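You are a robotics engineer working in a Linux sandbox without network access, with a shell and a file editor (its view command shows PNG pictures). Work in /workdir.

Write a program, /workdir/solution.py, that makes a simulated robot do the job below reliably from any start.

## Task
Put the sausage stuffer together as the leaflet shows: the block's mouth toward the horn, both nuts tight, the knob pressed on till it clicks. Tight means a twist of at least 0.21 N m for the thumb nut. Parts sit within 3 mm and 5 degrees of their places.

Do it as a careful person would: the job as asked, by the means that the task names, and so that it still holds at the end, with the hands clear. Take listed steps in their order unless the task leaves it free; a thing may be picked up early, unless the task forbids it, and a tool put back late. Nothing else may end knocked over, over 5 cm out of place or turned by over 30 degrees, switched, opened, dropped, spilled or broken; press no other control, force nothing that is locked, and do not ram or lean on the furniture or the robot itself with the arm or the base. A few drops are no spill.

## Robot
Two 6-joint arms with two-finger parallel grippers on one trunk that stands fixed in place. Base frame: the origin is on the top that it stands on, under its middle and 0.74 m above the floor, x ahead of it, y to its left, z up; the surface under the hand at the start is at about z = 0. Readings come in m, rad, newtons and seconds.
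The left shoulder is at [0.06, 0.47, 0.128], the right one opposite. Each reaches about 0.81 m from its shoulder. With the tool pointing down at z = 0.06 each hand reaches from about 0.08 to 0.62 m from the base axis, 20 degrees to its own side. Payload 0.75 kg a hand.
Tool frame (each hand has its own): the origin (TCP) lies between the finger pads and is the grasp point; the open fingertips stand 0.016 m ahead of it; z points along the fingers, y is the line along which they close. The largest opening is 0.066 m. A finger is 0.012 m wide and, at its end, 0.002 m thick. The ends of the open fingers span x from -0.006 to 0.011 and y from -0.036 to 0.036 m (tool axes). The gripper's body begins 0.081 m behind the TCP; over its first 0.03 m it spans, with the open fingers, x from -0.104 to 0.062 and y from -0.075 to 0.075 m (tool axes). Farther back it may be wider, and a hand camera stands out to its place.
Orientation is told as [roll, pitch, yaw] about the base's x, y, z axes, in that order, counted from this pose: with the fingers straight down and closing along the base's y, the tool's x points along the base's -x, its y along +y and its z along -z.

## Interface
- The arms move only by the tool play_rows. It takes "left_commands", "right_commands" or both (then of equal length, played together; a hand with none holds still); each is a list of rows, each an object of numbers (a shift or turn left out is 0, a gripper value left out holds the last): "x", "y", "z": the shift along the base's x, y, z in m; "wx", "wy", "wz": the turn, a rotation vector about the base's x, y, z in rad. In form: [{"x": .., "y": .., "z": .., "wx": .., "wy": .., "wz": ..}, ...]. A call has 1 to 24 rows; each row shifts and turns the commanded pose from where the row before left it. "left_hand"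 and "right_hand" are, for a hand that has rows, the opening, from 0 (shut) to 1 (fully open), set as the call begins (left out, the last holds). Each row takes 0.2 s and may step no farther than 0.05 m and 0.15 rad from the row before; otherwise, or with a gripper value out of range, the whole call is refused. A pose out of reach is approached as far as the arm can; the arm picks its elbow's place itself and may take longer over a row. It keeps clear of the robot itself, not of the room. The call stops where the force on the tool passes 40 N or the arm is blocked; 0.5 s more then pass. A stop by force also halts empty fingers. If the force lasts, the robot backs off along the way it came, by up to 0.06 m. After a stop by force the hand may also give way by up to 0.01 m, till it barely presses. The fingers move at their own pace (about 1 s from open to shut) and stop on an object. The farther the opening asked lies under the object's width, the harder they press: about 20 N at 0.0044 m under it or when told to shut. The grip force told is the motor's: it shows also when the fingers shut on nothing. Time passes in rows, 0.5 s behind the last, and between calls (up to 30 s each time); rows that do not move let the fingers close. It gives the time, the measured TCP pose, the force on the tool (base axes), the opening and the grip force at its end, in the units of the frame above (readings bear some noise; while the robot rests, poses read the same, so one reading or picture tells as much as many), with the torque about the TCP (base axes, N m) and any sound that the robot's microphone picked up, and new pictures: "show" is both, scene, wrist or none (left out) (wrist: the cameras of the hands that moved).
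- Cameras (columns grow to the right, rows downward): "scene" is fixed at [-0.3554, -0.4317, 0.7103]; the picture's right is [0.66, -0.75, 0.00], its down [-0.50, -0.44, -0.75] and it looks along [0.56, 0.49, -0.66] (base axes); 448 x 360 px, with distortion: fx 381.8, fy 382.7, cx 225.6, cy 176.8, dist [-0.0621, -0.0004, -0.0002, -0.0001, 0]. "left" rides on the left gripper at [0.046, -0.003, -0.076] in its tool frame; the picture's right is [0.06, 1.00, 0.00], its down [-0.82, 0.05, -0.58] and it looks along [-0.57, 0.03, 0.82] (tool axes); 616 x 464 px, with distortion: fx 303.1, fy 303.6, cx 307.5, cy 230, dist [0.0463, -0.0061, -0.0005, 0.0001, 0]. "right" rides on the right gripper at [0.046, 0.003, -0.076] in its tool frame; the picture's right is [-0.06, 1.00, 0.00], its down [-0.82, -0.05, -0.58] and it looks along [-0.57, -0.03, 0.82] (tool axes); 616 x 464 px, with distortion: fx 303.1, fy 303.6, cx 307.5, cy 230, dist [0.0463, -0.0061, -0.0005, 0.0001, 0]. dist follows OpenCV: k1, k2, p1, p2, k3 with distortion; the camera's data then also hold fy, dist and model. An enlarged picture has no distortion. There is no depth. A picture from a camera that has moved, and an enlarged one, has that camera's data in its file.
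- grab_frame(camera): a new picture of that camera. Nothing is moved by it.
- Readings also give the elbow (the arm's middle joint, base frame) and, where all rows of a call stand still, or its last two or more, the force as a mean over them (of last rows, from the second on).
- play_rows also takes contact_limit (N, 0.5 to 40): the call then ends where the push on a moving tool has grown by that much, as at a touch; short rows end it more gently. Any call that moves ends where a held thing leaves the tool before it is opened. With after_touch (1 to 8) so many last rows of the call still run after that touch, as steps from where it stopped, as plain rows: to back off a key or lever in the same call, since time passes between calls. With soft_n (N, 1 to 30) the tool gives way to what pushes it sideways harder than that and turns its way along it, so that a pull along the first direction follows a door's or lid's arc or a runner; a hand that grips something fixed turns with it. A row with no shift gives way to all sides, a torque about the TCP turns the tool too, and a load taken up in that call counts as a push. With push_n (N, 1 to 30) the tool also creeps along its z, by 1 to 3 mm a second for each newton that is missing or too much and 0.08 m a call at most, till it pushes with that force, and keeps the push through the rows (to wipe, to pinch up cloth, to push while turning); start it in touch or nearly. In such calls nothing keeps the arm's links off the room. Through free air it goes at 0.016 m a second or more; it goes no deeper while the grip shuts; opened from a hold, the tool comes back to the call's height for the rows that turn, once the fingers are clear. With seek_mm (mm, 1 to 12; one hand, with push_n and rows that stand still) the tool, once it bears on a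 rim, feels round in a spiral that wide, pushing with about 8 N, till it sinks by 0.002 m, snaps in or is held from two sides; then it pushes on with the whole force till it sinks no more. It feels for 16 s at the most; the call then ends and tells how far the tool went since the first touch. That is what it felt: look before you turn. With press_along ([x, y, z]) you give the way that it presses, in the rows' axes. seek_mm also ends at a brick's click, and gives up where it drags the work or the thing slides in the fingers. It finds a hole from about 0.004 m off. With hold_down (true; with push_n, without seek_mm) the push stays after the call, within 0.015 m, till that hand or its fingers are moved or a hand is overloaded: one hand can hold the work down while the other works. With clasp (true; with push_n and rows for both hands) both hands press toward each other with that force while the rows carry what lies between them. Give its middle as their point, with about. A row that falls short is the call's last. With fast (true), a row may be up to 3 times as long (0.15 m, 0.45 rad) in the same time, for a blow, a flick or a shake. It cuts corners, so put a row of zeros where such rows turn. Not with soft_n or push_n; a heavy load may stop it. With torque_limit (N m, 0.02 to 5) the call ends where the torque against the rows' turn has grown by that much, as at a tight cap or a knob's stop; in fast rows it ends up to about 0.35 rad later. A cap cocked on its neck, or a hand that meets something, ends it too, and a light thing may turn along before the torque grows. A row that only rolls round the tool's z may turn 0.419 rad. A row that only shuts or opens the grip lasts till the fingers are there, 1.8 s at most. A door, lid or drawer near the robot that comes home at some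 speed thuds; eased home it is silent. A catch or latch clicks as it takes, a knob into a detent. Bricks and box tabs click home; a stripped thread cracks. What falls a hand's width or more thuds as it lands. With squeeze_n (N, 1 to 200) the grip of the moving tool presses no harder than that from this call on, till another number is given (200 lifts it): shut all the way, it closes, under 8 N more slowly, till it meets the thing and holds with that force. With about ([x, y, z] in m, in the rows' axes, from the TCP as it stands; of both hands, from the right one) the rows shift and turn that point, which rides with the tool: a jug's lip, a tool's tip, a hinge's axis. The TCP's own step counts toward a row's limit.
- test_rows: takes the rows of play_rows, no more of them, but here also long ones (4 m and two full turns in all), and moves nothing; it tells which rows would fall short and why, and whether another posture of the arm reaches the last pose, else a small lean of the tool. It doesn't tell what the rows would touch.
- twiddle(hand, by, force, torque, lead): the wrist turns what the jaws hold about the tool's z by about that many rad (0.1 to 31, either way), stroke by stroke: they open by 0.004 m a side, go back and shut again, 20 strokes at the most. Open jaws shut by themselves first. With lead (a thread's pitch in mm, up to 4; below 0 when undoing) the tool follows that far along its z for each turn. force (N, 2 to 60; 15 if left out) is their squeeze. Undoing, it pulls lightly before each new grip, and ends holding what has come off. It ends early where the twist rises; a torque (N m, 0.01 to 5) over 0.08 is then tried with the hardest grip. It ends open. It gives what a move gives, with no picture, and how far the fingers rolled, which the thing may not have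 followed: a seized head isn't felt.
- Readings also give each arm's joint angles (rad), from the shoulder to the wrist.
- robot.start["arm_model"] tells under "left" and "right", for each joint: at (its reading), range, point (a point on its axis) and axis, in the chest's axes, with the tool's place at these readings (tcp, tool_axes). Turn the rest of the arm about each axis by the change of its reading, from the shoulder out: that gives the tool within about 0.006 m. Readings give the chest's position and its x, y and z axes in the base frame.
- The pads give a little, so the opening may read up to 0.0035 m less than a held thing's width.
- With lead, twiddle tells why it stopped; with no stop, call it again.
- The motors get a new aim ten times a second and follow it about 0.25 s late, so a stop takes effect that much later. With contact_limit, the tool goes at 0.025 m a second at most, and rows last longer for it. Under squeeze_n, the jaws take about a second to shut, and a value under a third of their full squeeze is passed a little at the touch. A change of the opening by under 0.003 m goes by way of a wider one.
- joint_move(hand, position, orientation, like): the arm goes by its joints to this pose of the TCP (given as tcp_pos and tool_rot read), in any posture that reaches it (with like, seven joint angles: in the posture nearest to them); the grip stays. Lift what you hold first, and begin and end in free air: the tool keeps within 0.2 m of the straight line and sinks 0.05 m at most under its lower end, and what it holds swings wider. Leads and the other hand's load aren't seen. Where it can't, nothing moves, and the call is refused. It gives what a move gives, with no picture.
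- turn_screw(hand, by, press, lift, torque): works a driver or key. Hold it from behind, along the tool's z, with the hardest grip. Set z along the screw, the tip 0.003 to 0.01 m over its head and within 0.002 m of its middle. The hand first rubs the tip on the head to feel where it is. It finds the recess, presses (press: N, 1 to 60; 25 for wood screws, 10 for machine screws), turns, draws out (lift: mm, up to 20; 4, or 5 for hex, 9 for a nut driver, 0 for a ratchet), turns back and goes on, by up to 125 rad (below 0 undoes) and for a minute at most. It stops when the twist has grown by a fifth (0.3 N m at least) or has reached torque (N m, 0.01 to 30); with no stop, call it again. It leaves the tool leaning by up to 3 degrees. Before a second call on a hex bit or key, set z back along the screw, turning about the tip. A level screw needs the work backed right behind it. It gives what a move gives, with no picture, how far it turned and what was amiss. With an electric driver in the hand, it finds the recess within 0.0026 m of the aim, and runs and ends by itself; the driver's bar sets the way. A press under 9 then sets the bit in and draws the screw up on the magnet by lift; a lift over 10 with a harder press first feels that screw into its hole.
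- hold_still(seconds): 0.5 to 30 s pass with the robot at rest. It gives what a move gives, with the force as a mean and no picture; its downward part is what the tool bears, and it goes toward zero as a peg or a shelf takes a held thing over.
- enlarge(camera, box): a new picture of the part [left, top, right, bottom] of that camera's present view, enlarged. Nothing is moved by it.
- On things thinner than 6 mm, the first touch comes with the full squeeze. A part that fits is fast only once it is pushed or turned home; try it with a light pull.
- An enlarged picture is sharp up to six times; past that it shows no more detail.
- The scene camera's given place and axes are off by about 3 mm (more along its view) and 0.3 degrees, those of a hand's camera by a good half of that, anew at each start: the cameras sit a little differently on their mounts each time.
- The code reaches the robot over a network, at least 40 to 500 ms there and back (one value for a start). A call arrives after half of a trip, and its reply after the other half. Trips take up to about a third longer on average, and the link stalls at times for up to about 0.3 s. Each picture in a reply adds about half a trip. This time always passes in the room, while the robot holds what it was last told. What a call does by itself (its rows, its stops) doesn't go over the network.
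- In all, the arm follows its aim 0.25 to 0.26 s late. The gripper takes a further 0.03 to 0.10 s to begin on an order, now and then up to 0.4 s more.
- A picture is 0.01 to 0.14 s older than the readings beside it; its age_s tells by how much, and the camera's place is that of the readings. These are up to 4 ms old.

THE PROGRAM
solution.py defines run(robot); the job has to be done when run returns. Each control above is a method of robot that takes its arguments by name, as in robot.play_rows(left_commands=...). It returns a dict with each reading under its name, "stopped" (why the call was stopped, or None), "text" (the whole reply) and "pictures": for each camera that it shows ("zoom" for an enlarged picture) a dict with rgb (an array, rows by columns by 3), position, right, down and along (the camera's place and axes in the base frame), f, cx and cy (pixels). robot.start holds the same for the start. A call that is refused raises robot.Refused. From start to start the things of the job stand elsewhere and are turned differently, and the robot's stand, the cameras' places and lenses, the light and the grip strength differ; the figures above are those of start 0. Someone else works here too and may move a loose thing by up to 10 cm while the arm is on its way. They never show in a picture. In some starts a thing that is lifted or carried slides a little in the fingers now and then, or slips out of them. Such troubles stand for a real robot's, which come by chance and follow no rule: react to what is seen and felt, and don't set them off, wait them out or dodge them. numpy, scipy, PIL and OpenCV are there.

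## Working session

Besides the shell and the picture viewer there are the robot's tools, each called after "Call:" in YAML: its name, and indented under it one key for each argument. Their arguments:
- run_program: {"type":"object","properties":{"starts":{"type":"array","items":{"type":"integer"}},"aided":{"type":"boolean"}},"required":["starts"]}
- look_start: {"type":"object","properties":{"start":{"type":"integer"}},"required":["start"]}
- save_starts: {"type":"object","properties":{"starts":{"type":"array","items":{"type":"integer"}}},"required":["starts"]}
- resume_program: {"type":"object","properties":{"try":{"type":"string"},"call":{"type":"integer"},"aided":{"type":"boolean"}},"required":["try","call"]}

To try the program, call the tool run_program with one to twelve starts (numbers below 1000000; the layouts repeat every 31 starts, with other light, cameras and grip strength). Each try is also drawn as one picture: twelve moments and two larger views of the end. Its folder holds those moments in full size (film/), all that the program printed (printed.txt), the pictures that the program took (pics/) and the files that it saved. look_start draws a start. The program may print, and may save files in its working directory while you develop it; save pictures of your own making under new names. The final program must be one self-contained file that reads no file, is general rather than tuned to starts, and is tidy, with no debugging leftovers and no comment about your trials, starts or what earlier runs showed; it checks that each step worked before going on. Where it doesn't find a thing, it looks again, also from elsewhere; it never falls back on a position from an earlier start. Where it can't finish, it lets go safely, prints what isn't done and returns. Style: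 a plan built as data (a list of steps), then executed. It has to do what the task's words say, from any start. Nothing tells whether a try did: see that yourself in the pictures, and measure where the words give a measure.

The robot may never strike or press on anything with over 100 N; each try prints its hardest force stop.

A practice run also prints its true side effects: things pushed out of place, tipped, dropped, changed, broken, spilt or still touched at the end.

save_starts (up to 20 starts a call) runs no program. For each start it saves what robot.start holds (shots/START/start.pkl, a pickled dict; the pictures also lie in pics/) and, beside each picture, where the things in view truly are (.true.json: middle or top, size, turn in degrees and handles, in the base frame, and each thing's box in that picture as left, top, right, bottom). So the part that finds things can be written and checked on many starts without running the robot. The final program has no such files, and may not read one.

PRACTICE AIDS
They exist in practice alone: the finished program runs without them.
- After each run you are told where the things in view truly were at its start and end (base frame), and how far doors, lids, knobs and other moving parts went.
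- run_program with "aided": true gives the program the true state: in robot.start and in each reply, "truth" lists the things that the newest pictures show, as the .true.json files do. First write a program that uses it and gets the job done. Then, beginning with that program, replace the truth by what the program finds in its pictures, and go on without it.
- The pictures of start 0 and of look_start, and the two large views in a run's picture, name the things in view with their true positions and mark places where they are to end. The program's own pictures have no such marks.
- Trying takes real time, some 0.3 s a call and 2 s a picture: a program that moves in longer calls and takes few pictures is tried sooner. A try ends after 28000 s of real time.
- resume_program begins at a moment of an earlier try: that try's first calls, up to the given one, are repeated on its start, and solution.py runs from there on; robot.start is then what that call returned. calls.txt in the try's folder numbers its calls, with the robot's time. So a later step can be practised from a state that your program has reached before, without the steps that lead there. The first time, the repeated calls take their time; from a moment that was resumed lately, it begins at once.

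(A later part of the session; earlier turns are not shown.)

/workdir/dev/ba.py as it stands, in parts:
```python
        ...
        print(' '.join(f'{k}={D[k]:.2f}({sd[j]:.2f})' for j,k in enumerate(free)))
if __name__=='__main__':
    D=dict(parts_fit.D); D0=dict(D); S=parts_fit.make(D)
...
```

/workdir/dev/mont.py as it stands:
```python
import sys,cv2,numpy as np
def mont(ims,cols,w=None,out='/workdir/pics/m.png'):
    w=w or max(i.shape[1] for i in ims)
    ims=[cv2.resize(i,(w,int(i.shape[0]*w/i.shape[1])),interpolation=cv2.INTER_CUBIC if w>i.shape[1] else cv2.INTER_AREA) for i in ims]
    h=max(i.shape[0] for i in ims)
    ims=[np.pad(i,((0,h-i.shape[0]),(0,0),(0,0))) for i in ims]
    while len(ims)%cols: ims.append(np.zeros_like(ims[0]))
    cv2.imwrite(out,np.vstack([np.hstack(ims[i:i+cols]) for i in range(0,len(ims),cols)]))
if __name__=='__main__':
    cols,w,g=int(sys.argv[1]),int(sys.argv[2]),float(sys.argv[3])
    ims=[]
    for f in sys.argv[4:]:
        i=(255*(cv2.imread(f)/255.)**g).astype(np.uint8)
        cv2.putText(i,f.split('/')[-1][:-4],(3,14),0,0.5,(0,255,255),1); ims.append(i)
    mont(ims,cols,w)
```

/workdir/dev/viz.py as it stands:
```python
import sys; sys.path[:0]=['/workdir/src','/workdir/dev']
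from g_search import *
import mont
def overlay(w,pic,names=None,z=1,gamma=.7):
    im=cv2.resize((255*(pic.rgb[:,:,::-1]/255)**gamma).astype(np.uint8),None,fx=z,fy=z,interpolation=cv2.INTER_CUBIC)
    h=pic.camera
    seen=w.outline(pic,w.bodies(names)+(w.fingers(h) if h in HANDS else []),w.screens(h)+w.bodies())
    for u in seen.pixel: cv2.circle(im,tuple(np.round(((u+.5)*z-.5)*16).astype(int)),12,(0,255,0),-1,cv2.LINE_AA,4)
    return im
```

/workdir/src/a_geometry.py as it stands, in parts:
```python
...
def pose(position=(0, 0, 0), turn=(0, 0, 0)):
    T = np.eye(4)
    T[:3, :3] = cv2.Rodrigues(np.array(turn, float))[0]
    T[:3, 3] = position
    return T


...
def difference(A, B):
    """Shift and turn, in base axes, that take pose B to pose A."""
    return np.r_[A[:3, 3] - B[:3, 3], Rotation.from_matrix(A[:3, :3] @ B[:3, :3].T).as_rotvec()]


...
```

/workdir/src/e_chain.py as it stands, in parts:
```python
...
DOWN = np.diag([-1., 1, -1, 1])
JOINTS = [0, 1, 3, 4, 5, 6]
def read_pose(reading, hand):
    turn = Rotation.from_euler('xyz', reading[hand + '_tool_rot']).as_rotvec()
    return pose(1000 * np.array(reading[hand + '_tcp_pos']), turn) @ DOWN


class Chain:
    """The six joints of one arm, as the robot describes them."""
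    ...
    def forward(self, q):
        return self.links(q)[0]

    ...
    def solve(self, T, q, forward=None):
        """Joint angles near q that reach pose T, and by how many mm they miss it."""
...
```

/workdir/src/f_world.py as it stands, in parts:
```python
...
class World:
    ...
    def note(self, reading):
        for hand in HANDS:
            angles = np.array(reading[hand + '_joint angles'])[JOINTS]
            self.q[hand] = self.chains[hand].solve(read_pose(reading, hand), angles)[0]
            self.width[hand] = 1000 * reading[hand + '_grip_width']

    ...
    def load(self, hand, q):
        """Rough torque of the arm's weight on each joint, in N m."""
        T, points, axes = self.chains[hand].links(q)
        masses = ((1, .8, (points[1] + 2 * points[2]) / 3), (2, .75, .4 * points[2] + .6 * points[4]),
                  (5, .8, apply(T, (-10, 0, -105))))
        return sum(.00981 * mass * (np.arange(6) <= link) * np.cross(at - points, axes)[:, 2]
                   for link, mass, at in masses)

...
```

```bash
cd /workdir; export OMP_NUM_THREADS=1 OPENBLAS_NUM_THREADS=1; cat > dev/servo3.py <<'E'
from viz import *
import pickle
np.set_printoptions(linewidth=220,suppress=True,formatter={'float':lambda v:'%6.1f'%v})
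log=pickle.load(open(f'/workdir/runs/{sys.argv[1]}/log.pkl','rb')); st=log[0][2]; w=World(st); h=sys.argv[2]
qp=w.q[h]; q0=qp
for n,k,r,c in log[1:]:
    if n=='play_rows' and h+'_commands' in k:
        w.note(r); q=w.q[h]; T=np.eye(4); T[:3,:3]=c[h][1]; T[:3,3]=c[h][0]*1000
        qc=w.chains[h].solve(T,q)[0]
        print(len(k[h+'_commands']),'dq',np.clip((q-q0)*1000,-99,99),'lag',(qc-q)*1000,'cart',difference(T,read_pose(r,h))*[1,1,1,1000,1000,1000],'F',np.array(r[h+'_contact_force'])); qp=qc; q0=q
E
python3 dev/servo3.py 005_start0 right | awk 'NR<12 || NR%2==0' | cut -c1-175; python3 dev/servo3.py 006_start9 left | cut -c1-175
```

```text
3 dq [  99.0  -99.0   99.0   -1.6   -4.4   99.0] lag [   4.0  -23.5   27.1    1.5  -10.7    2.3] cart [  -3.9   -4.2   -0.7    7.0   -2.0    2.0] F [   5.7    9.3    6.3]
12 dq [  55.1   46.7   72.7  -14.7  -99.0   99.0] lag [  -9.4   -2.5   16.7   15.8  -24.7  -10.8] cart [   0.7    1.6   -4.2   16.0   10.0    3.1] F [   1.1    0.3    4.8]
1 dq [   2.1    0.0    3.3    0.5   -2.0    2.2] lag [ -11.5   -2.5   13.4   15.3  -22.7  -13.0] cart [   1.5    1.4   -3.2   17.0    9.0    3.1] F [   0.1    3.8    4.5]
12 dq [  -5.9    0.4    8.8    6.4  -16.5  -99.0] lag [  -5.6   -2.4    4.0    9.3   -5.0   -6.7] cart [   0.0    0.0   -0.4    7.0    7.0    2.0] F [   3.2    8.8    4.9]
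12 dq [ -10.7   -1.3    1.9   21.5    6.0  -99.0] lag [   5.6   -1.1    2.1  -13.3  -10.6    2.5] cart [   1.4    1.1   -0.3    3.0  -16.0    1.8] F [  -3.1   -7.6   -5.4]
12 dq [ -99.0  -99.0   99.0   -7.2  -99.0   99.0] lag [  -1.1   -3.4    3.7   -5.2    0.1    7.4] cart [   0.0   -1.7   -0.2   -4.0   -3.0   -7.0] F [   6.0    6.4    2.2]
1 dq [  -0.8    0.1    1.0   -0.8   -0.4    4.4] lag [  -0.2   -3.5    2.7   -4.4    0.5    3.0] cart [  -0.1   -1.3    0.1   -3.0   -3.0   -2.0] F [   4.3    4.7    2.5]
1 dq [  -1.2   -0.6    1.6   -0.0   -1.0   -2.2] lag [   0.9   -2.9    1.1   -4.4    1.4    5.2] cart [  -0.1   -0.9    0.4   -3.0   -3.0   -3.0] F [   4.0    5.0    1.6]
1 dq [  -0.6   -0.8    1.1    0.0   -0.3   -0.6] lag [   1.6   -2.0    0.0   -4.4    1.7    5.8] cart [   0.0   -0.6    0.5   -3.0   -3.0   -3.0] F [   4.3    3.7    1.4]
1 dq [  -0.3   -0.6    0.9   -0.0   -0.3   -0.3] lag [   1.9   -1.4   -0.8   -4.4    2.0    6.1] cart [   0.1   -0.4    0.6   -3.0   -3.0   -3.0] F [   5.2    4.4    1.4]
8 dq [  99.0   99.0  -99.0    7.2   99.0  -99.0] lag [  14.0    2.7   -4.1  -12.1   -1.1    1.5] cart [  -1.0    2.0    0.4   -3.5  -11.9   12.2] F [  -3.4   -7.4   -6.1]
6 dq [  99.0   99.0  -99.0   -5.1   99.0   99.0] lag [   9.1    5.6  -19.0   -6.8   10.9    8.1] cart [  -2.1    2.2    3.2    0.5   -7.2    0.2] F [  -2.8  -11.3   -6.8]
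1 dq [  -0.3    1.3   -3.9    0.0    2.6   -0.3] lag [   4.4    0.3   -6.2   -5.8    3.2    1.4] cart [  -0.6    0.6    1.7    1.0   -6.3    2.2] F [  -3.9  -13.0   -7.5]
1 dq [  -0.1   -0.5   -0.3   -0.2   -0.2   -2.1] lag [   0.1    3.0   -9.2   -5.6    4.4   -0.8] cart [   1.3    0.6    1.4    0.1   -5.8    0.2] F [  -4.7  -12.6   -6.7]
1 dq [  -0.2    0.1   -0.2   -0.0    0.1   -0.2] lag [  -1.4    4.2  -10.2   -5.6    4.2   -2.3] cart [   2.0    0.7    1.2    0.1   -5.8    0.2] F [  -0.5   -0.8    0.8]
1 dq [   0.0   -0.1    0.4   -0.0   -0.4   -0.0] lag [   3.0    1.9   -7.2   -5.6    3.5    2.1] cart [   0.0    0.7    1.3    0.1   -5.8    0.2] F [   0.3   -3.2   -1.7]
1 dq [   0.7    0.0   -0.1    0.0    0.0    0.7] lag [   6.0   -1.2   -2.7   -5.8    1.1    3.1] cart [  -1.4    0.5    1.3    1.0   -6.3    2.2] F [   0.7    0.2    0.9]
1 dq [   0.3    1.7   -2.5    0.5    2.7    0.4] lag [   7.7   -4.2    1.4   -6.1   -0.9    3.7] cart [  -2.2    0.1    1.4    1.8   -6.8    3.2] F [   0.3    0.6    1.1]
1 dq [   4.0   -0.4    0.9    0.0   -0.6    4.0] lag [   6.0   -5.7    2.9   -6.1   -0.9    2.0] cart [  -1.6   -0.5    1.6    1.8   -6.8    3.2] F [   1.4    3.3    3.3]
1 dq [   0.7   -0.4    0.9    0.0   -0.5    0.7] lag [   7.5   -6.9    3.4   -5.2   -0.4    3.6] cart [  -2.5   -0.6    2.0    2.3   -6.0    3.2] F [   0.9    3.7    2.1]
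1 dq [   3.1    3.2   -3.3    0.1    4.2    4.1] lag [   4.3  -11.9    8.4   -5.2   -4.4    1.5] cart [  -1.3   -1.5    2.7    6.3   -7.1    2.2] F [   2.7    8.4    6.0]
1 dq [  -0.1   -0.4    0.6   -0.0   -0.2   -0.1] lag [  -0.1   -8.4    2.9   -4.7   -0.5   -2.9] cart [   0.6   -1.5    2.8    4.6   -6.1    2.2] F [  -0.3   -3.6   -2.3]
1 dq [   0.0    0.0    0.0    0.0    0.0    0.0] lag [  -3.6   -6.3   -0.2   -5.7    0.7   -3.6] cart [   2.4   -1.5    2.8    4.1   -7.0   -0.8] F [   0.0    1.6    0.2]
1 dq [  -3.7   -0.4    1.6   -1.0   -1.0   -0.8] lag [  -1.6   -3.8   -4.8   -4.7    2.6   -4.4] cart [   1.5   -0.6    3.1    4.6   -6.1    2.2] F [  -0.4   -0.8    1.4]
1 dq [   0.4    1.3   -4.9   -0.5    1.7    0.3] lag [   0.0    2.5  -11.1   -4.2    4.5   -2.7] cart [   1.1    0.9    2.2    2.8   -5.1    2.2] F [  -3.6  -12.9   -6.2]
1 dq [  -0.3    2.6   -2.9    0.5    2.2   -0.2] lag [   1.3    2.9  -12.4   -4.2    5.4   -1.5] cart [   0.6    1.1    2.4    2.8   -5.1    2.2] F [  -3.9  -13.4   -7.0]
1 dq [  -0.2    3.2   -3.8   -0.0    0.6   -0.2] lag [   2.5    4.7  -13.0   -3.7    6.2   -0.2] cart [   0.0    1.4    1.8    1.1   -4.1    2.2] F [  -4.0  -14.3   -6.9]
1 dq [   0.0    0.0    0.0    0.0    0.0    0.0] lag [   1.4   -2.3   -2.2   -3.7    2.4   -1.3] cart [   0.0   -0.4    1.7    1.1   -4.1    2.2] F [  -0.1   -2.4   -1.0]
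1 dq [   0.0    0.0    0.0    0.0    0.0    0.0] lag [   0.2  -10.0    9.1   -3.7   -1.2   -2.5] cart [   0.0   -2.4    1.7    1.1   -4.1    2.2] F [   0.6    1.8    0.2]
1 dq [  -6.2   -0.3    6.3    3.1   -1.5   -5.8] lag [   5.3  -17.5    1.9   -8.5   -1.9    2.0] cart [  -1.1   -1.6    7.1   14.4  -13.0    2.2] F [   3.8   15.8    5.6]
1 dq [   0.1   -2.9    9.1    0.5   -4.2    0.1] lag [   3.9  -22.1    3.9   -9.0   -1.2    0.6] cart [  -0.7   -2.7    8.5   16.2  -14.0    2.2] F [   3.6   15.3    4.8]
1 dq [  -1.3   -2.2    4.2    0.5   -0.1   -1.2] lag [   3.8  -24.2    7.4   -9.0   -2.7    0.5] cart [  -0.8   -3.2    8.3   16.2  -14.0    2.2] F [   5.1   16.4    5.8]
1 dq [  -0.2   -3.9    5.0   -0.0   -1.2   -0.2] lag [   3.1  -26.4    8.9   -8.9   -1.9   -0.1] cart [  -0.7   -3.9    8.8   16.2  -14.0    2.2] F [   4.4   16.2    6.3]
1 dq [  -0.1   -0.3    0.2   -0.0    0.2   -0.1] lag [   4.4  -17.6   -5.3   -8.9    3.4    1.2] cart [  -0.6   -1.6    9.2   16.2  -14.0    2.2] F [   2.3    5.8   -0.2]
1 dq [   0.1    0.5   -1.7    0.0    1.2    0.1] lag [   5.6  -10.6  -14.1   -8.9    5.3    2.4] cart [  -0.6    0.3    8.8   16.2  -14.0    2.2] F [  -0.9   -0.8   -3.8]
1 dq [  -0.2    2.0   -6.2   -0.5    2.3    1.7] lag [   6.7   -3.5  -16.7   -8.3    7.9    2.5] cart [  -1.0    1.1    6.5    9.6  -11.3    3.2] F [  -1.4   -6.7   -6.3]
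1 dq [   0.2   -1.0   -1.9    0.2    3.9    0.3] lag [   6.5   -0.3  -14.1   -9.3    6.4    2.1] cart [  -0.7    1.2    4.3    5.1  -11.1    3.2] F [  -2.6   -8.9   -7.1]
1 dq [   0.6    0.9   -4.7   -1.7    5.2    0.5] lag [   5.6   -0.0  -17.2   -7.6    7.7    1.4] cart [  -0.6    1.4    5.1    7.0   -9.8    3.2] F [  -2.2   -9.4   -6.0]
1 dq [  -0.5   -0.4   -3.5    1.2    0.5   -0.3] lag [   6.0    1.2  -17.6   -9.0    9.4    1.5] cart [  -0.5    1.2    4.7    4.3  -10.6    3.2] F [  -2.8   -9.8   -8.1]
1 dq [  -0.0    0.1   -0.4    0.0    0.4    0.0] lag [   5.9   -0.8   -4.6   -8.6    0.3    1.5] cart [  -0.7    0.8    1.7    2.5   -9.6    3.2] F [  -2.9  -10.1   -6.7]
1 dq [  -0.1   -1.8    4.4    1.0   -6.9   -0.0] lag [   6.0   -0.5    0.4   -9.5   -0.6    1.5] cart [  -0.7    0.2    0.1   -1.9   -9.3    3.2] F [   2.8    5.7    5.0]
1 dq [  -0.0    0.4    4.4   -0.0   -4.8   -0.1] lag [   6.0   -2.2    3.2   -9.5   -1.8    1.5] cart [  -0.8   -0.2    0.0   -1.9   -9.3    3.2] F [   1.8    5.5    5.3]
1 dq [  -0.1   -0.9    4.6   -0.0   -3.7   -2.1] lag [   6.2   -3.3    2.7   -9.5   -0.3    3.8] cart [  -1.0   -0.5    0.6   -1.9   -9.3    1.2] F [   1.1    5.3    5.0]
1 dq [   0.0   -0.0    1.7   -0.5   -3.6   -0.1] lag [   5.9   -4.8    5.4   -9.5   -1.3    3.6] cart [  -1.0   -0.9    0.5   -1.9   -9.3    1.2] F [   2.4    5.8    5.1]
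1 dq [  -0.5   -1.2    2.1    1.5   -3.3    0.6] lag [   6.4   -4.9    6.1  -10.0   -3.9    3.1] cart [  -1.0   -0.5    0.3   -0.2  -10.3    2.2] F [   2.1    5.6    4.9]
1 dq [   0.0    0.0    0.0    0.0    0.0    0.0] lag [   6.4   -3.9   -2.7  -10.0    3.9    3.1] cart [  -1.0   -0.5    2.5   -0.2  -10.3    2.2] F [  -1.1   -3.3   -2.5]
1 dq [  -0.6    0.4   -0.6    0.7    3.1   -0.5] lag [   6.5   -3.3   -9.9   -9.2    5.2    4.2] cart [  -0.9    0.5    4.4    5.2  -11.1    1.2] F [  -2.4   -8.7   -5.9]
1 dq [   0.2   -0.0   -3.3    0.0    3.3    0.2] lag [   6.3   -2.7  -13.5   -9.2    8.2    3.9] cart [  -0.8    0.5    5.2    5.2  -11.1    1.2] F [  -2.6   -8.8   -6.4]
13 dq [ -99.0  -99.0   99.0    8.8   11.0  -99.0] lag [   5.9  -11.8   35.2   -9.1  -16.1   -2.3] cart [  -2.0    1.6   -7.3   11.0    2.0   -5.0] F [   5.9   -3.2    5.1]
8 dq [  99.0   41.6   99.0    7.8  -99.0  -99.0] lag [  17.2    3.7   33.4  -17.5  -35.7    7.3] cart [   0.5   -1.6  -10.9   10.7  -15.4   -8.5] F [   0.1   -0.3    4.4]
8 dq [ -99.0  -48.2   52.8   99.0  -75.3   99.0] lag [   2.5    0.9   22.5    0.0  -21.4    2.2] cart [  -0.3   -0.7   -6.9    2.0    1.5    2.7] F [   3.7   -5.5    4.9]
9 dq [  11.1  -99.0   87.4  -15.7  -99.0   99.0] lag [ -16.1   -7.0   31.8   22.6  -29.4  -17.0] cart [  -0.7   -0.7   -7.4  -18.2   12.9    0.8] F [   4.4   -4.9    4.7]
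9 dq [ -18.1   99.0  -74.1   21.8   99.0  -99.0] lag [   9.6   16.3    9.2   -6.1  -11.9   -4.0] cart [   0.8   -2.6   -6.5   13.8    3.6  -11.4] F [  -2.5    3.9   -5.4]
19 dq [  99.0  -34.8   20.3  -99.0   -4.3  -99.0] lag [  11.3  -24.5   46.4  -13.7  -54.1    3.0] cart [   0.6    0.0   -8.4  -26.5  -23.0  -16.0] F [   2.6   -6.4    4.7]
8 dq [ -99.0   57.6  -39.9   99.0   76.3   99.0] lag [  13.3    4.5   20.0  -19.4  -29.0   17.0] cart [   2.1   -2.3   -7.0    3.5  -22.7    3.2] F [  -2.4    3.6   -4.9]
4 dq [ -12.3   99.0  -99.0   64.6  -99.0   99.0] lag [  14.1    8.8    9.9  -17.6  -35.3   16.9] cart [   1.6   -6.0   -5.8   -8.2  -22.7    3.6] F [  -3.2    6.2   -3.6]
4 dq [  97.5   99.0  -99.0    0.4   51.9   98.4] lag [  10.4    4.4    6.9  -17.9  -20.8   12.2] cart [   0.4   -3.5   -3.9   -3.6  -19.9    3.7] F [  -2.9    9.2   -5.2]
1 dq [ -17.8   11.3  -17.7    0.2    4.8  -15.7] lag [   4.9    4.2    9.5  -18.1  -21.5    4.7] cart [   2.5   -2.5   -4.6   -1.6  -19.6    1.7] F [  -3.9   11.2   -5.8]
1 dq [  17.8    0.7    1.1   -0.2   -0.1   14.7] lag [  10.4   -7.5   23.6  -17.9  -25.6   13.2] cart [  -0.6   -0.4   -4.0   -3.6  -19.9    4.7] F [   2.3   -5.8    4.6]
1 dq [  22.2    0.8   13.9    0.6   -0.9   23.3] lag [  11.8  -18.5   23.6  -18.5  -28.4   13.4] cart [  -1.2    0.2    0.4  -17.1  -24.3    3.5] F [   3.9  -12.9    5.6]
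1 dq [ -16.5    0.1   -6.6   -1.7    1.6  -16.7] lag [   4.7   -8.4   16.3  -16.8  -26.2    6.5] cart [   1.8   -1.0   -1.5  -12.5  -21.5    3.6] F [  -1.3    5.2   -4.4]
1 dq [  -0.7   -1.3   24.8    0.6  -28.5   -1.1] lag [   5.4   -9.6   28.3  -17.4  -32.1    7.7] cart [   1.3    0.1   -4.6   -7.6  -20.6    3.6] F [   2.6   -5.8    4.6]
1 dq [  -0.1    0.4  -21.9   -0.4   24.5   -0.7] lag [   5.5   -7.4   13.3  -17.1  -22.3    8.3] cart [   1.5   -0.9   -1.0  -10.5  -21.1    4.6] F [  -2.3    5.8   -5.3]
1 dq [  -5.2  -16.1   25.2    0.7    0.2   -4.1] lag [   3.3  -25.5   34.3  -17.7  -34.5    5.1] cart [   1.5    2.6   -0.1  -19.0  -24.6    3.5] F [   5.1  -13.4    5.3]
1 dq [   0.2    7.6  -29.0    0.5    3.3    0.3] lag [  10.4    1.1   17.2  -18.2  -25.8   12.1] cart [   0.1   -2.4   -5.6   -1.7  -19.6    3.7] F [  -2.3   10.3   -6.0]
10 dq [  13.6    2.4    7.7  -20.5  -15.0   99.0] lag [  -3.3   -1.9   10.3    3.1  -11.6    2.0] cart [   0.8   -0.1   -2.3   -4.0    2.0    5.0] F [   2.6   -6.5    3.1]
10 dq [   7.3    0.1   -7.7  -18.1   17.6   99.0] lag [ -10.2   -2.3   18.3   20.8  -30.2   -2.6] cart [   0.8   -2.5   -4.6  -19.5   15.7    5.4] F [  -3.5    9.3   -5.4]
2 dq [ -33.9  -88.2   99.0   75.7  -99.0  -22.4] lag [ -18.2  -21.9   31.1   31.2  -39.6  -24.9] cart [   1.2    0.5    0.3  -39.4   15.9   -5.1] F [   4.0  -11.1    4.7]
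2 dq [ -71.7  -99.0   99.0   99.0  -99.0  -99.0] lag [ -19.7  -16.8   35.6   45.1  -41.5  -43.6] cart [   0.5    0.2   -1.6  -40.3   15.3   -9.4] F [   4.7   -9.7    3.7]
2 dq [ -12.8    8.4   25.5   99.0  -99.0  -99.0] lag [ -19.5    8.8   31.8   63.2  -37.0  -61.6] cart [   2.6   -2.6   -9.0  -24.8   21.0   -8.0] F [   0.0   -0.2    4.0]
2 dq [  58.4   99.0  -99.0  -34.7  -94.2   99.0] lag [ -14.0    1.0   17.5   53.0  -33.6  -55.6] cart [   2.5   -2.9   -1.0  -33.0    6.4  -10.9] F [  -1.7    8.8   -3.5]
6 dq [   0.9  -87.4   17.9  -99.0   99.0   55.6] lag [ -11.4  -18.0   31.5   18.2  -27.4  -21.2] cart [  -0.6    2.5   -3.3  -19.2   12.4  -10.6] F [   3.5   -8.8    2.0]
2 dq [  21.2    0.6    5.4  -84.1   99.0    0.2] lag [ -12.0  -12.7   29.5   15.7  -28.2   -8.9] cart [   0.2    1.8   -5.1  -15.5   12.7    0.1] F [   2.7   -6.6    2.2]
2 dq [ -46.9  -92.5   93.0   78.1  -99.0  -35.1] lag [ -19.3  -17.9   33.5   24.2  -41.8  -19.8] cart [   1.1    0.6   -4.5  -33.3   12.9   -1.6] F [   3.6  -10.2    5.2]
10 dq [ -99.0  -99.0  -44.1   38.0   99.0  -99.0] lag [  11.3   -8.2   22.8  -13.9  -16.4    6.3] cart [  -0.4    0.4   -4.7   11.0   -7.0   -0.0] F [   0.5   -0.7   -4.9]
```

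```bash
cd /workdir; export OMP_NUM_THREADS=1 OPENBLAS_NUM_THREADS=1; cat > dev/servo4.py <<'E'
from viz import *
import pickle
np.set_printoptions(linewidth=220,suppress=True,formatter={'float':lambda v:'%5.1f'%v})
log=pickle.load(open(f'/workdir/runs/005_start0/log.pkl','rb')); st=log[0][2]; w=World(st); h='right'
rows=[(r,c) for n,k,r,c in log[1:] if n=='play_rows' and h+'_commands' in k][11:]
q0=None
for r,c in rows[18:50]:
        w.note(r); q=w.q[h]; T=np.eye(4); T[:3,:3]=c[h][1]; T[:3,3]=c[h][0]*1000
        qc=w.chains[h].solve(T,q)[0]
        if q0 is None: q0=qc
        print('%.2f'%r['time'],'cmd',(qc-q0)*1000,'q',(q-q0)*1000,'F',np.array(r[h+'_contact_force']),r[h+'_torque'])
print(rows[30][0]['text'])
E
python3 dev/servo4.py
```

```text
66.70 cmd [  0.0   0.0   0.0   0.0   0.0   0.0] q [ -4.3  11.9  -8.4   5.2   4.4  -1.5] F [  2.7   8.4   6.0] [-0.27, 0.15, 0.01]
67.50 cmd [ -2.2   1.0  -1.5  -0.0   0.5  -2.2] q [ -4.3  10.8  -6.4   4.7   1.6  -1.5] F [  1.6   5.2   4.3] [-0.29, 0.16, 0.06]
68.30 cmd [ -4.4   2.1  -3.0  -0.0   1.0  -4.4] q [ -4.3  10.4  -5.9   4.7   1.5  -1.5] F [ -0.3  -3.6  -2.3] [0.08, 0.07, -0.02]
69.10 cmd [ -6.6   3.1  -4.6  -0.0   1.5  -6.6] q [ -5.2  10.5  -5.9   5.7   1.2  -5.3] F [  0.2   1.1   0.5] [-0.01, 0.06, -0.01]
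69.90 cmd [ -8.8   4.2  -6.1  -0.0   1.9  -8.8] q [ -5.2  10.5  -5.9   5.7   1.2  -5.3] F [  0.0   1.6   0.2] [-0.02, 0.06, 0.0]
70.70 cmd [-11.1   5.3  -7.7  -0.0   2.4 -11.1] q [ -8.0  10.6  -6.1   5.6   1.3  -8.1] F [ -1.8  -4.3  -2.8] [0.14, 0.07, -0.02]
71.50 cmd [-13.3   6.3  -9.3  -0.0   3.0 -13.3] q [-11.7  10.2  -4.5   4.7   0.4  -8.9] F [ -0.4  -0.8   1.4] [-0.12, 0.09, 0.01]
72.30 cmd [-12.6  10.1 -14.9  -0.0   4.7 -12.6] q [-12.4  10.1  -4.4   4.7   0.3  -9.6] F [ -2.2  -6.1  -2.5] [-0.09, 0.09, -0.04]
73.10 cmd [-12.0  13.9 -20.5  -0.0   6.5 -12.0] q [-12.0  11.4  -9.4   4.2   2.0  -9.3] F [ -3.6 -12.9  -6.2] [0.15, -0.04, -0.01]
73.90 cmd [-11.4  17.8 -26.1  -0.0   8.4 -11.4] q [-11.8  16.1 -16.6   3.7   2.7  -9.1] F [ -3.9 -13.1  -7.0] [0.32, -0.05, 0.0]
74.70 cmd [-10.8  21.6 -31.8  -0.0  10.2 -10.8] q [-12.0  18.7 -19.4   4.2   4.8  -9.3] F [ -3.9 -13.4  -7.0] [0.18, 0.05, 0.0]
75.50 cmd [-10.1  25.5 -37.5  -0.0  12.1 -10.1] q [-11.9  21.4 -26.5   3.7   7.2  -9.2] F [ -4.1 -12.6  -7.6] [0.32, -0.04, 0.01]
76.30 cmd [ -9.5  29.3 -43.3  -0.0  14.0  -9.5] q [-12.0  24.6 -30.3   3.7   7.8  -9.3] F [ -4.0 -14.3  -6.9] [0.29, -0.03, 0.01]
77.00 cmd [-10.1  25.4 -37.5  -0.0  12.1 -10.1] q [-12.2  23.9 -29.5   3.7   7.8  -9.5] F [ -3.4 -10.6  -6.3] [0.32, -0.01, 0.03]
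77.80 cmd [-10.8  21.6 -31.8  -0.0  10.2 -10.7] q [-12.2  23.9 -29.5   3.7   7.8  -9.5] F [ -0.1  -2.4  -1.0] [0.17, 0.05, 0.05]
78.70 cmd [-11.4  17.7 -26.1  -0.0   8.4 -11.4] q [-12.2  23.9 -29.5   3.7   7.8  -9.5] F [  0.8   2.0   1.1] [0.11, 0.08, 0.01]
79.50 cmd [-12.0  13.9 -20.5  -0.0   6.5 -12.0] q [-12.2  23.9 -29.5   3.7   7.8  -9.5] F [  0.6   1.8   0.2] [0.06, 0.0, -0.03]
80.20 cmd [-12.6  10.1 -14.9  -0.0   4.7 -12.6] q [-12.4  24.2 -17.4   5.4   6.3  -9.4] F [  2.4  11.3   5.8] [-0.32, -0.01, 0.03]
81.00 cmd [-13.3   6.3  -9.3  -0.0   2.9 -13.3] q [-18.5  23.9 -11.2   8.5   4.8 -15.2] F [  3.8  15.8   5.6] [-0.32, -0.02, -0.02]
81.80 cmd [-13.9   2.5  -3.7  -0.0   1.2 -13.9] q [-18.5  23.9 -11.2   8.5   4.8 -15.2] F [  3.9  14.3   5.7] [-0.33, 0.04, -0.02]
82.70 cmd [-14.5  -1.2   1.8  -0.0  -0.6 -14.5] q [-18.4  20.9  -2.1   9.0   0.6 -15.1] F [  3.6  15.3   4.8] [-0.25, -0.04, -0.03]
83.50 cmd [-15.2  -5.0   7.3  -0.0  -2.3 -15.2] q [-18.3  17.6   1.1   8.5  -1.2 -15.1] F [  4.5  16.8   5.3] [-0.26, -0.03, -0.04]
84.30 cmd [-15.8  -8.7  12.7  -0.0  -4.0 -15.8] q [-19.6  15.5   5.3   9.0  -1.3 -16.3] F [  5.1  16.4   5.8] [-0.32, -0.01, -0.02]
85.10 cmd [-16.4 -12.4  18.1  -0.0  -5.7 -16.4] q [-20.0  14.2   9.6   8.9  -4.3 -16.7] F [  4.1  17.2   6.0] [-0.31, -0.01, -0.01]
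85.90 cmd [-17.1 -16.1  23.5  -0.0  -7.3 -17.1] q [-20.2  10.3  14.6   8.9  -5.4 -17.0] F [  4.4  16.2   6.3] [-0.29, -0.02, 0.04]
86.70 cmd [-16.4 -12.4  18.1  -0.0  -5.7 -16.4] q [-20.1   9.2  17.8   8.9  -7.6 -16.9] F [  4.8  16.9   6.5] [-0.34, 0.0, -0.01]
87.50 cmd [-15.8  -8.7  12.7  -0.0  -4.0 -15.8] q [-20.2   8.9  18.0   8.9  -7.4 -17.0] F [  2.3   5.8  -0.2] [-0.08, -0.11, 0.0]
88.30 cmd [-15.2  -5.0   7.3  -0.0  -2.3 -15.2] q [-20.2   8.9  17.6   8.9  -7.1 -16.9] F [ -0.5  -1.0  -3.9] [0.09, -0.12, 0.01]
89.10 cmd [-14.5  -1.2   1.8  -0.0  -0.6 -14.5] q [-20.1   9.4  15.9   8.9  -5.8 -16.9] F [ -0.9  -0.8  -3.8] [0.08, -0.14, 0.0]
89.90 cmd [-13.9   2.5  -3.7  -0.0   1.2 -13.9] q [-19.7   7.9  13.7   8.7  -7.2 -17.5] F [ -2.0  -5.9  -6.0] [0.13, -0.14, -0.01]
90.70 cmd [-13.3   6.3  -9.3  -0.0   2.9 -13.3] q [-19.9   9.8   7.5   8.3  -4.9 -15.7] F [ -1.4  -6.7  -6.3] [0.27, -0.17, 0.03]
91.50 cmd [-13.3   6.9 -13.4  -0.0   6.6 -13.3] q [-20.0   8.6  -1.6   9.0  -0.0 -15.6] F [ -1.9  -9.0  -6.4] [0.27, -0.1, -0.03]
time: 76.3
left_tcp_pos: [0.1998, 0.2997, 0.3056]
left_tool_rot: [-0.012, -0.002, -0.002]
left_contact_force: [1.4, -1.2, 0.7]
left_torque: [-0.08, -0.01, -0.02]
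left_grip_width: 0.066
left_grip_force: 0.0
left_joint angles: [0.876, -0.429, 0.0, 1.733, 0.009, 1.829, 0.876]
left_elbow: [0.015, 0.5251, 0.426]
right_tcp_pos: [0.18, -0.0454, 0.2382]
right_tool_rot: [0.003, 0.003, 1.045]
right_contact_force: [-4.0, -14.3, -6.9]
right_torque: [0.29, -0.03, 0.01]
right_grip_width: 0.0
right_grip_force: 15.8
right_joint angles: [1.293, 0.295, 0.0, 1.141, 0.005, 1.707, 0.248]
right_elbow: [0.0999, -0.3311, 0.3979]
right joints allow a turn about the tool's z of: [2.793, -3.316]
chest position: [-0.0001, 0.0001, 0.1282]
chest axes: [[1.0, 0.0, 0.0], [0.0, 1.0, 0.0], [0.0, 0.0, 1.0]]
```

```bash
cd /workdir; cat > dev/build.py <<'E'
import sys,re,glob
def build(files,out='/workdir/solution.py'):
    text=''
    for f in files:
        s=re.sub(r'^from [a-z]_\w+ import \*\n','',open(f).read(),flags=re.M)
        text+=('\n\n' if text else '')+s.strip('\n')+'\n'
    open(out,'w').write(text); compile(text,out,'exec'); print(len(text.splitlines()),'lines')
if __name__=='__main__': build(sys.argv[1:])
E
cat > dev/e5.py <<'E'
import pickle
def run(robot):
    np.set_printoptions(linewidth=220,suppress=True,formatter={'float':lambda v:'%5.1f'%v})
    H=('left','right'); ch={h:Chain(robot.start,h) for h in H}; log=[]
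    def read(r,h): return ch[h].solve(read_pose(r,h),np.array(r[h+'_joint angles'])[JOINTS])[0]
    q={h:read(robot.start,h) for h in H}; aim=dict(q)
    def play(paths,**k):
        rows={}
        for h,path in paths.items():
            Ts=[ch[h].forward(a) for a in [aim[h]]+list(path)]
            rows[h+'_commands']=[dict(zip(('x','y','z','wx','wy','wz'),map(float,difference(b,a)*[.001,.001,.001,1,1,1]))) for a,b in zip(Ts,Ts[1:])]
            aim[h]=path[-1]
        r=robot.play_rows(**rows,**k)
        for h in H: q[h]=read(r,h)
        log.append((paths,dict(aim),dict(q),{a:b for a,b in r.items() if a!='pictures'}))
        if r['stopped']: print('STOP',r['stopped'])
        return r
    def line(h,b,n,rest=0): return [aim[h]+(b-aim[h])*(i+1)/n for i in range(n)]+[b]*rest
    rng=np.random.default_rng(0)
    def target(h):
        s=1 if h=='left' else -1
        T=pose((rng.uniform(130,230),s*rng.uniform(150,230),rng.uniform(240,270)),Z*(-s*rng.uniform(.3,1)))@DOWN
        return ch[h].solve(T,q[h])[0]
    def err(h,t): return difference(ch[h].forward(t[h]),ch[h].forward(q[h]))[:3]
    play({'left':line('left',ch['left'].solve(pose((250,250,330))@DOWN,q['left'])[0],14)})
    half=np.array([4,6,5,7,3,3])*.001
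    for trial in range(12):
        t={h:target(h) for h in H}
        play({h:line(h,t[h],14 if trial==0 else 8,2) for h in H}); out={h:[np.linalg.norm(err(h,t))] for h in H}
        mode=trial%3
        way={h:np.sign(q[h]-log[-2][2][h]) for h in H}
        hi={h:aim[h]-q[h]+(1-way[h])*half for h in H}; lo={h:hi[h]-2*half for h in H}
        for it in range(6 if mode==0 else 3):
            before=dict(q)
            if mode==0:
                new={h:np.where(t[h]-q[h]>.0007,t[h]+hi[h],np.where(t[h]-q[h]<-.0007,t[h]+lo[h],q[h]+(hi[h]+lo[h])/2)) for h in H}
                play({h:line(h,new[h],1,1) for h in H})
                for h in H:
                    lag=aim[h]-q[h]; d=q[h]-before[h]
                    up=(d>.0007)&(lag>(hi[h]+lo[h])/2)|(lag>hi[h]); dn=(d<-.0007)&(lag<(hi[h]+lo[h])/2)|(lag<lo[h])
                    hi[h]=np.where(up,lag,np.where(dn,lag+2*half,hi[h])); lo[h]=hi[h]-2*half
            else:
                amp=np.array([12,20,20,25,12,12])*.001
                paths={}
                for h in H:
                    c=aim[h]+(t[h]-q[h] if it else 0)
                    paths[h]=[c+amp*(-1)**i*(1-i/12)*1.5 for i in range(13)] if mode==1 else [c+amp*(-1)**(i//2)*(1-(i//2)/8) for i in range(17)]
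                play(paths)
            for h in H: out[h].append(np.linalg.norm(err(h,t)))
            if trial in(3,4,5): print('   ',*[(t[h]-q[h])*1000 for h in H],'lag',*[(aim[h]-q[h])*1000 for h in H])
        r=robot.hold_still(seconds=3)
        print('mode',mode,*[np.array(out[h]) for h in H],'creep',*[np.abs(read(r,h)-q[h]).max().round(4) for h in H])
    h='right'; P=np.array([330.,-400,60])
    def to(P,n,**k):
        r=play({h:line(h,ch[h].solve(pose(P)@DOWN,q[h])[0],n)},**k); print(P,np.array(r[h+'_tcp_pos'])*1000,r[h+'_tool_rot'],r[h+'_contact_force']); return r
    to(P+[0,0,200],14,right_hand=0); to(P,10)
    for z in (40,30,25,20,15,10,5,0,-5,-10,-10,-10,0,10,20,30,40): to(np.array([330.,-400,z]),1)
    r=robot.play_rows(right_commands=[{}]*15,push_n=5); print(r['text'])
    r=robot.hold_still(seconds=1); print(r['right_tcp_pos'],r['right_contact_force'])
    r=robot.play_rows(right_commands=[{'z':.02}]*2); print(r['right_tcp_pos'],r['right_contact_force'])
    pickle.dump(log,open('log.pkl','wb'))
E
python3 dev/build.py src/a_geometry.py src/e_chain.py dev/e5.py
```

```text
196 lines
```

Call:
run_program:
  starts: [0,9]
  aided: true

```text
start 0: the program crashed; ended at 20 s after 11 calls; force stops 0; side effects: none; picture: runs/007_start0/film.png
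truly, at the start (base frame, m): stuffer base middle [0.195, 0.035, 0.1], turned -104.0 degrees; outlet block middle [0.075, 0.215, 0.031], turned 0.0 degrees; stuffing horn middle [0.071, -0.249, 0.027], turned 7.0 degrees; stuffer barrel middle [0.202, 0.325, 0.06], turned -90.0 degrees; plunger middle [0.202, 0.215, 0.098], turned -90.0 degrees; barrel lid middle [0.08, 0.325, 0.023], turned -90.0 degrees; spacer sleeve middle [0.238, -0.158, 0.04], turned -83.0 degrees; spacer sleeve middle [0.246, -0.223, 0.04], turned -83.0 degrees; cross bar middle [0.127, -0.248, 0.024], turned -83.0 degrees; guide bush middle [0.255, -0.292, 0.021], turned -83.0 degrees; thumb nut middle [0.178, -0.166, 0.019], turned 97.0 degrees; thumb nut middle [0.187, -0.23, 0.019], turned 97.0 degrees; palm knob middle [0.192, -0.3, 0.031], turned 97.0 degrees; sausage stuffer leaflet middle [0.414, 0.072, 0.133], turned -91.0 degrees; fittings board middle [0.163, -0.243, 0.014], turned -83.0 degrees; barrel board middle [0.14, 0.27, 0.005], turned -90.0 degrees
truly, at the end (base frame, m): stuffer base middle [0.195, 0.035, 0.1], turned -104.0 degrees; outlet block middle [0.075, 0.215, 0.031], turned 0.0 degrees; stuffing horn middle [0.071, -0.249, 0.027], turned 7.0 degrees; stuffer barrel middle [0.202, 0.325, 0.06], turned -90.0 degrees; plunger middle [0.202, 0.215, 0.098], turned -90.0 degrees; barrel lid middle [0.08, 0.325, 0.023], turned -90.0 degrees; spacer sleeve middle [0.238, -0.158, 0.04], turned -83.0 degrees; spacer sleeve middle [0.246, -0.223, 0.04], turned -83.0 degrees; cross bar middle [0.127, -0.248, 0.024], turned -83.0 degrees; guide bush middle [0.255, -0.292, 0.021], turned -83.0 degrees; thumb nut middle [0.178, -0.166, 0.019], turned 97.0 degrees;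 thumb nut middle [0.187, -0.23, 0.019], turned 97.0 degrees; palm knob middle [0.192, -0.3, 0.031], turned 97.0 degrees; barrel board middle [0.14, 0.27, 0.005], turned -90.0 degrees; fittings board middle [0.163, -0.243, 0.014], turned -83.0 degrees; sausage stuffer leaflet middle [0.414, 0.072, 0.133], turned -91.0 degrees
mode 0 [  9.7   3.8   1.8   1.5   1.2   2.6   1.0] [  1.1   2.2   2.3   1.6   3.2   0.6   1.5] creep 0.0021 0.002
Traceback (most recent call last):
  File "solution.py", line 183, in run
    play(paths)
    ~~~~^^^^^^^
  File "solution.py", line 148, in play
    r=robot.play_rows(**rows,**k)
Refused: row 2 steps farther than a row can; nothing moved

start 9: the program crashed; ended at 20 s after 11 calls; force stops 0; side effects: none; picture: runs/007_start9/film.png
truly, at the start (base frame, m): stuffer base middle [0.174, 0.025, 0.1], turned -112.0 degrees; outlet block middle [0.075, 0.215, 0.031], turned 0.0 degrees; stuffing horn middle [0.062, -0.231, 0.027], turned 2.0 degrees; stuffer barrel middle [0.202, 0.325, 0.06], turned -90.0 degrees; plunger middle [0.202, 0.215, 0.098], turned -90.0 degrees; barrel lid middle [0.08, 0.325, 0.023], turned -90.0 degrees; spacer sleeve middle [0.237, -0.156, 0.04], turned -88.0 degrees; spacer sleeve middle [0.239, -0.221, 0.04], turned -88.0 degrees; cross bar middle [0.119, -0.235, 0.024], turned -88.0 degrees; guide bush middle [0.242, -0.291, 0.021], turned -88.0 degrees; thumb nut middle [0.177, -0.158, 0.019], turned 92.0 degrees; thumb nut middle [0.179, -0.223, 0.019], turned 92.0 degrees; palm knob middle [0.179, -0.293, 0.031], turned 92.0 degrees; sausage stuffer leaflet middle [0.408, -0.058, 0.133], turned -91.0 degrees; blue dish cloth middle [0.331, -0.522, 0.019], its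 own corners [[0.221, -0.568, 0.006], [0.315, -0.485, 0.001], [0.454, -0.451, 0.001], [0.329, -0.577, 0.001]], 34% lying open; fittings board middle [0.155, -0.234, 0.014], turned -88.0 degrees
truly, at the end (base frame, m): stuffer base middle [0.174, 0.025, 0.1], turned -112.0 degrees; outlet block middle [0.075, 0.215, 0.031], turned 0.0 degrees; stuffing horn middle [0.062, -0.231, 0.027], turned 2.0 degrees; stuffer barrel middle [0.202, 0.325, 0.06], turned -90.0 degrees; plunger middle [0.202, 0.215, 0.098], turned -90.0 degrees; barrel lid middle [0.08, 0.325, 0.023], turned -90.0 degrees; spacer sleeve middle [0.237, -0.156, 0.04], turned -88.0 degrees; spacer sleeve middle [0.239, -0.221, 0.04], turned -88.0 degrees; cross bar middle [0.119, -0.235, 0.024], turned -88.0 degrees; guide bush middle [0.242, -0.291, 0.021], turned -88.0 degrees; thumb nut middle [0.177, -0.158, 0.019], turned 92.0 degrees; thumb nut middle [0.179, -0.223, 0.019], turned 92.0 degrees; palm knob middle [0.179, -0.293, 0.031], turned 92.0 degrees; barrel board middle [0.14, 0.27, 0.005], turned -90.0 degrees; fittings board middle [0.155, -0.234, 0.014], turned -88.0 degrees; sausage stuffer leaflet middle [0.408, -0.058, 0.133], turned -91.0 degrees
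mode 0 [  9.8   0.8   1.4   1.6   2.0   0.7   1.4] [  3.9   2.9   1.3   1.6   2.1   1.6   2.4] creep 0.0012 0.0027
Traceback (most recent call last):
  File "solution.py", line 183, in run
    play(paths)
    ~~~~^^^^^^^
  File "solution.py", line 148, in play
    r=robot.play_rows(**rows,**k)
Refused: row 2 steps farther than a row can; nothing moved
```

```bash
cd /workdir; sed -i 's/amp=np.array(\[12,20,20,25,12,12\])\*.001/amp=np.array([10,14,-14,20,8,10])*.001/' dev/e5.py; python3 dev/build.py src/a_geometry.py src/e_chain.py dev/e5.py
```

```text
196 lines
```

Call:
run_program:
  starts: [9]
  aided: true

```text
start 9: the program ran to its end; ended at 223 s after 95 calls; force stops 1, the hardest at 47 N; side effects: none; picture: runs/008_start9/film.png
truly, at the start (base frame, m): stuffer base middle [0.174, 0.025, 0.1], turned -112.0 degrees; outlet block middle [0.075, 0.215, 0.031], turned 0.0 degrees; stuffing horn middle [0.062, -0.231, 0.027], turned 2.0 degrees; stuffer barrel middle [0.202, 0.325, 0.06], turned -90.0 degrees; plunger middle [0.202, 0.215, 0.098], turned -90.0 degrees; barrel lid middle [0.08, 0.325, 0.023], turned -90.0 degrees; spacer sleeve middle [0.237, -0.156, 0.04], turned -88.0 degrees; spacer sleeve middle [0.239, -0.221, 0.04], turned -88.0 degrees; cross bar middle [0.119, -0.235, 0.024], turned -88.0 degrees; guide bush middle [0.242, -0.291, 0.021], turned -88.0 degrees; thumb nut middle [0.177, -0.158, 0.019], turned 92.0 degrees; thumb nut middle [0.179, -0.223, 0.019], turned 92.0 degrees; palm knob middle [0.179, -0.293, 0.031], turned 92.0 degrees; sausage stuffer leaflet middle [0.408, -0.058, 0.133], turned -91.0 degrees; blue dish cloth middle [0.331, -0.522, 0.019], its own corners [[0.221,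 -0.568, 0.006], [0.315, -0.485, 0.001], [0.454, -0.451, 0.001], [0.329, -0.577, 0.001]], 34% lying open; fittings board middle [0.155, -0.234, 0.014], turned -88.0 degrees
truly, at the end (base frame, m): stuffer base middle [0.174, 0.025, 0.1], turned -112.0 degrees; outlet block middle [0.075, 0.215, 0.031], turned 0.0 degrees; stuffing horn middle [0.062, -0.231, 0.027], turned 2.0 degrees; stuffer barrel middle [0.202, 0.325, 0.06], turned -90.0 degrees; plunger middle [0.202, 0.215, 0.098], turned -90.0 degrees; barrel lid middle [0.08, 0.325, 0.023], turned -90.0 degrees; spacer sleeve middle [0.237, -0.156, 0.04], turned -88.0 degrees; spacer sleeve middle [0.239, -0.221, 0.04], turned -88.0 degrees; cross bar middle [0.119, -0.235, 0.024], turned -88.0 degrees; guide bush middle [0.242, -0.291, 0.021], turned -88.0 degrees; thumb nut middle [0.177, -0.158, 0.019], turned 92.0 degrees; thumb nut middle [0.179, -0.223, 0.019], turned 92.0 degrees; palm knob middle [0.179, -0.293, 0.031], turned 92.0 degrees; blue dish cloth middle [0.331, -0.522, 0.019], its own corners [[0.221, -0.568, 0.006], [0.315, -0.485, 0.001], [0.454, -0.451, 0.001], [0.329, -0.577, 0.001]], 34% lying open; fittings board middle [0.155, -0.234, 0.014], turned -88.0 degrees; barrel board middle [0.14, 0.27, 0.005], turned -90.0 degrees
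399.5  44.9] [0.005, -0.007, 0.004] [0.4, 0.2, 5.1]
[330.0 -400.0  30.0] [329.3 -399.2  35.1] [0.007, -0.007, 0.003] [-0.4, 1.9, 4.6]
[330.0 -400.0  25.0] [328.5 -399.5  30.1] [0.006, -0.005, 0.004] [0.7, 0.0, 4.2]
[330.0 -400.0  20.0] [328.2 -399.4  25.2] [0.005, -0.007, 0.003] [0.8, 0.5, 4.3]
[330.0 -400.0  15.0] [328.9 -399.4  20.7] [0.007, -0.007, 0.003] [1.2, 0.9, 5.0]
[330.0 -400.0  10.0] [329.1 -399.4  15.7] [0.006, -0.007, 0.004] [0.0, -0.1, 8.7]
[330.0 -400.0   5.0] [329.1 -399.4  15.5] [0.007, -0.008, 0.004] [-5.4, -2.3, 31.0]
STOP stopped in row 1 (right hand): the force on the tool passed its limit at 47 N (the readings are from after the stop); the commanded pose is now the measured one
[330.0 -400.0   0.0] [329.6 -394.0  16.1] [0.017, -0.014, 0.003] [-1.8, 3.4, 2.0]
[330.0 -400.0  -5.0] [330.1 -398.1  15.5] [0.01, -0.014, 0.003] [-4.1, -0.1, 17.8]
[330.0 -400.0 -10.0] [330.1 -397.9  15.3] [0.012, -0.016, 0.003] [-10.9, -2.4, 36.1]
[330.0 -400.0 -10.0] [330.1 -397.9  15.3] [0.012, -0.016, 0.003] [-10.1, -2.3, 36.6]
[330.0 -400.0 -10.0] [330.1 -397.9  15.3] [0.012, -0.016, 0.003] [-10.4, -2.3, 35.9]
[330.0 -400.0   0.0] [330.1 -398.2  15.5] [0.012, -0.016, 0.003] [-0.8, -0.4, 0.4]
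[330.0 -400.0  10.0] [325.5 -399.5  20.4] [0.005, 0.009, 0.003] [0.1, 0.4, -8.5]
[330.0 -400.0  20.0] [326.2 -399.6  30.2] [0.005, 0.009, 0.005] [0.9, 0.3, -7.4]
[330.0 -400.0  30.0] [326.1 -399.7  40.0] [0.005, 0.007, 0.005] [1.1, 0.1, -6.3]
[330.0 -400.0  40.0] [325.8 -399.5  50.1] [0.005, 0.007, 0.005] [-0.4, -0.2, -6.9]
time: 219.9
left_tcp_pos: [0.1403, 0.2087, 0.2687]
left_tool_rot: [0.0, -0.002, -0.981]
left_contact_force: [0.8, -2.1, 1.8]
left_mean force: [0.52, -1.75, 1.21]
left_torque: [0.08, 0.07, 0.0]
left_grip_width: 0.066
left_grip_force: 0.0
left_joint angles: [1.272, -0.278, 0.0, 1.728, 0.0, 1.689, 0.291]
left_elbow: [0.053, 0.4941, 0.4329]
right_tcp_pos: [0.3313, -0.3985, 0.0301]
right_tool_rot: [0.01, -0.016, 0.004]
right_contact_force: [1.6, -0.6, 4.8]
right_mean force: [0.72, -0.17, 2.89]
right_torque: [-0.06, 0.25, 0.01]
right_grip_width: 0.0
right_grip_force: 0.1
right_joint angles: [0.253, -0.023, 0.0, 2.32, 0.009, 0.827, 0.243]
right_elbow: [0.1112, -0.457, 0.429]
right joints allow a turn about the tool's z of: [2.793, -3.316]
chest position: [-0.0, 0.0, 0.128]
chest axes: [[1.0, 0.0, 0.0], [0.0, 1.0, 0.0], [0.0, 0.0, 1.0]]
stops so far: 1, the hardest at 47 N
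[0.3311, -0.3985, 0.0298] [1.5, 0.9, 5.0]
[0.327, -0.3993, 0.0621] [1.5, 1.0, -6.7]
```

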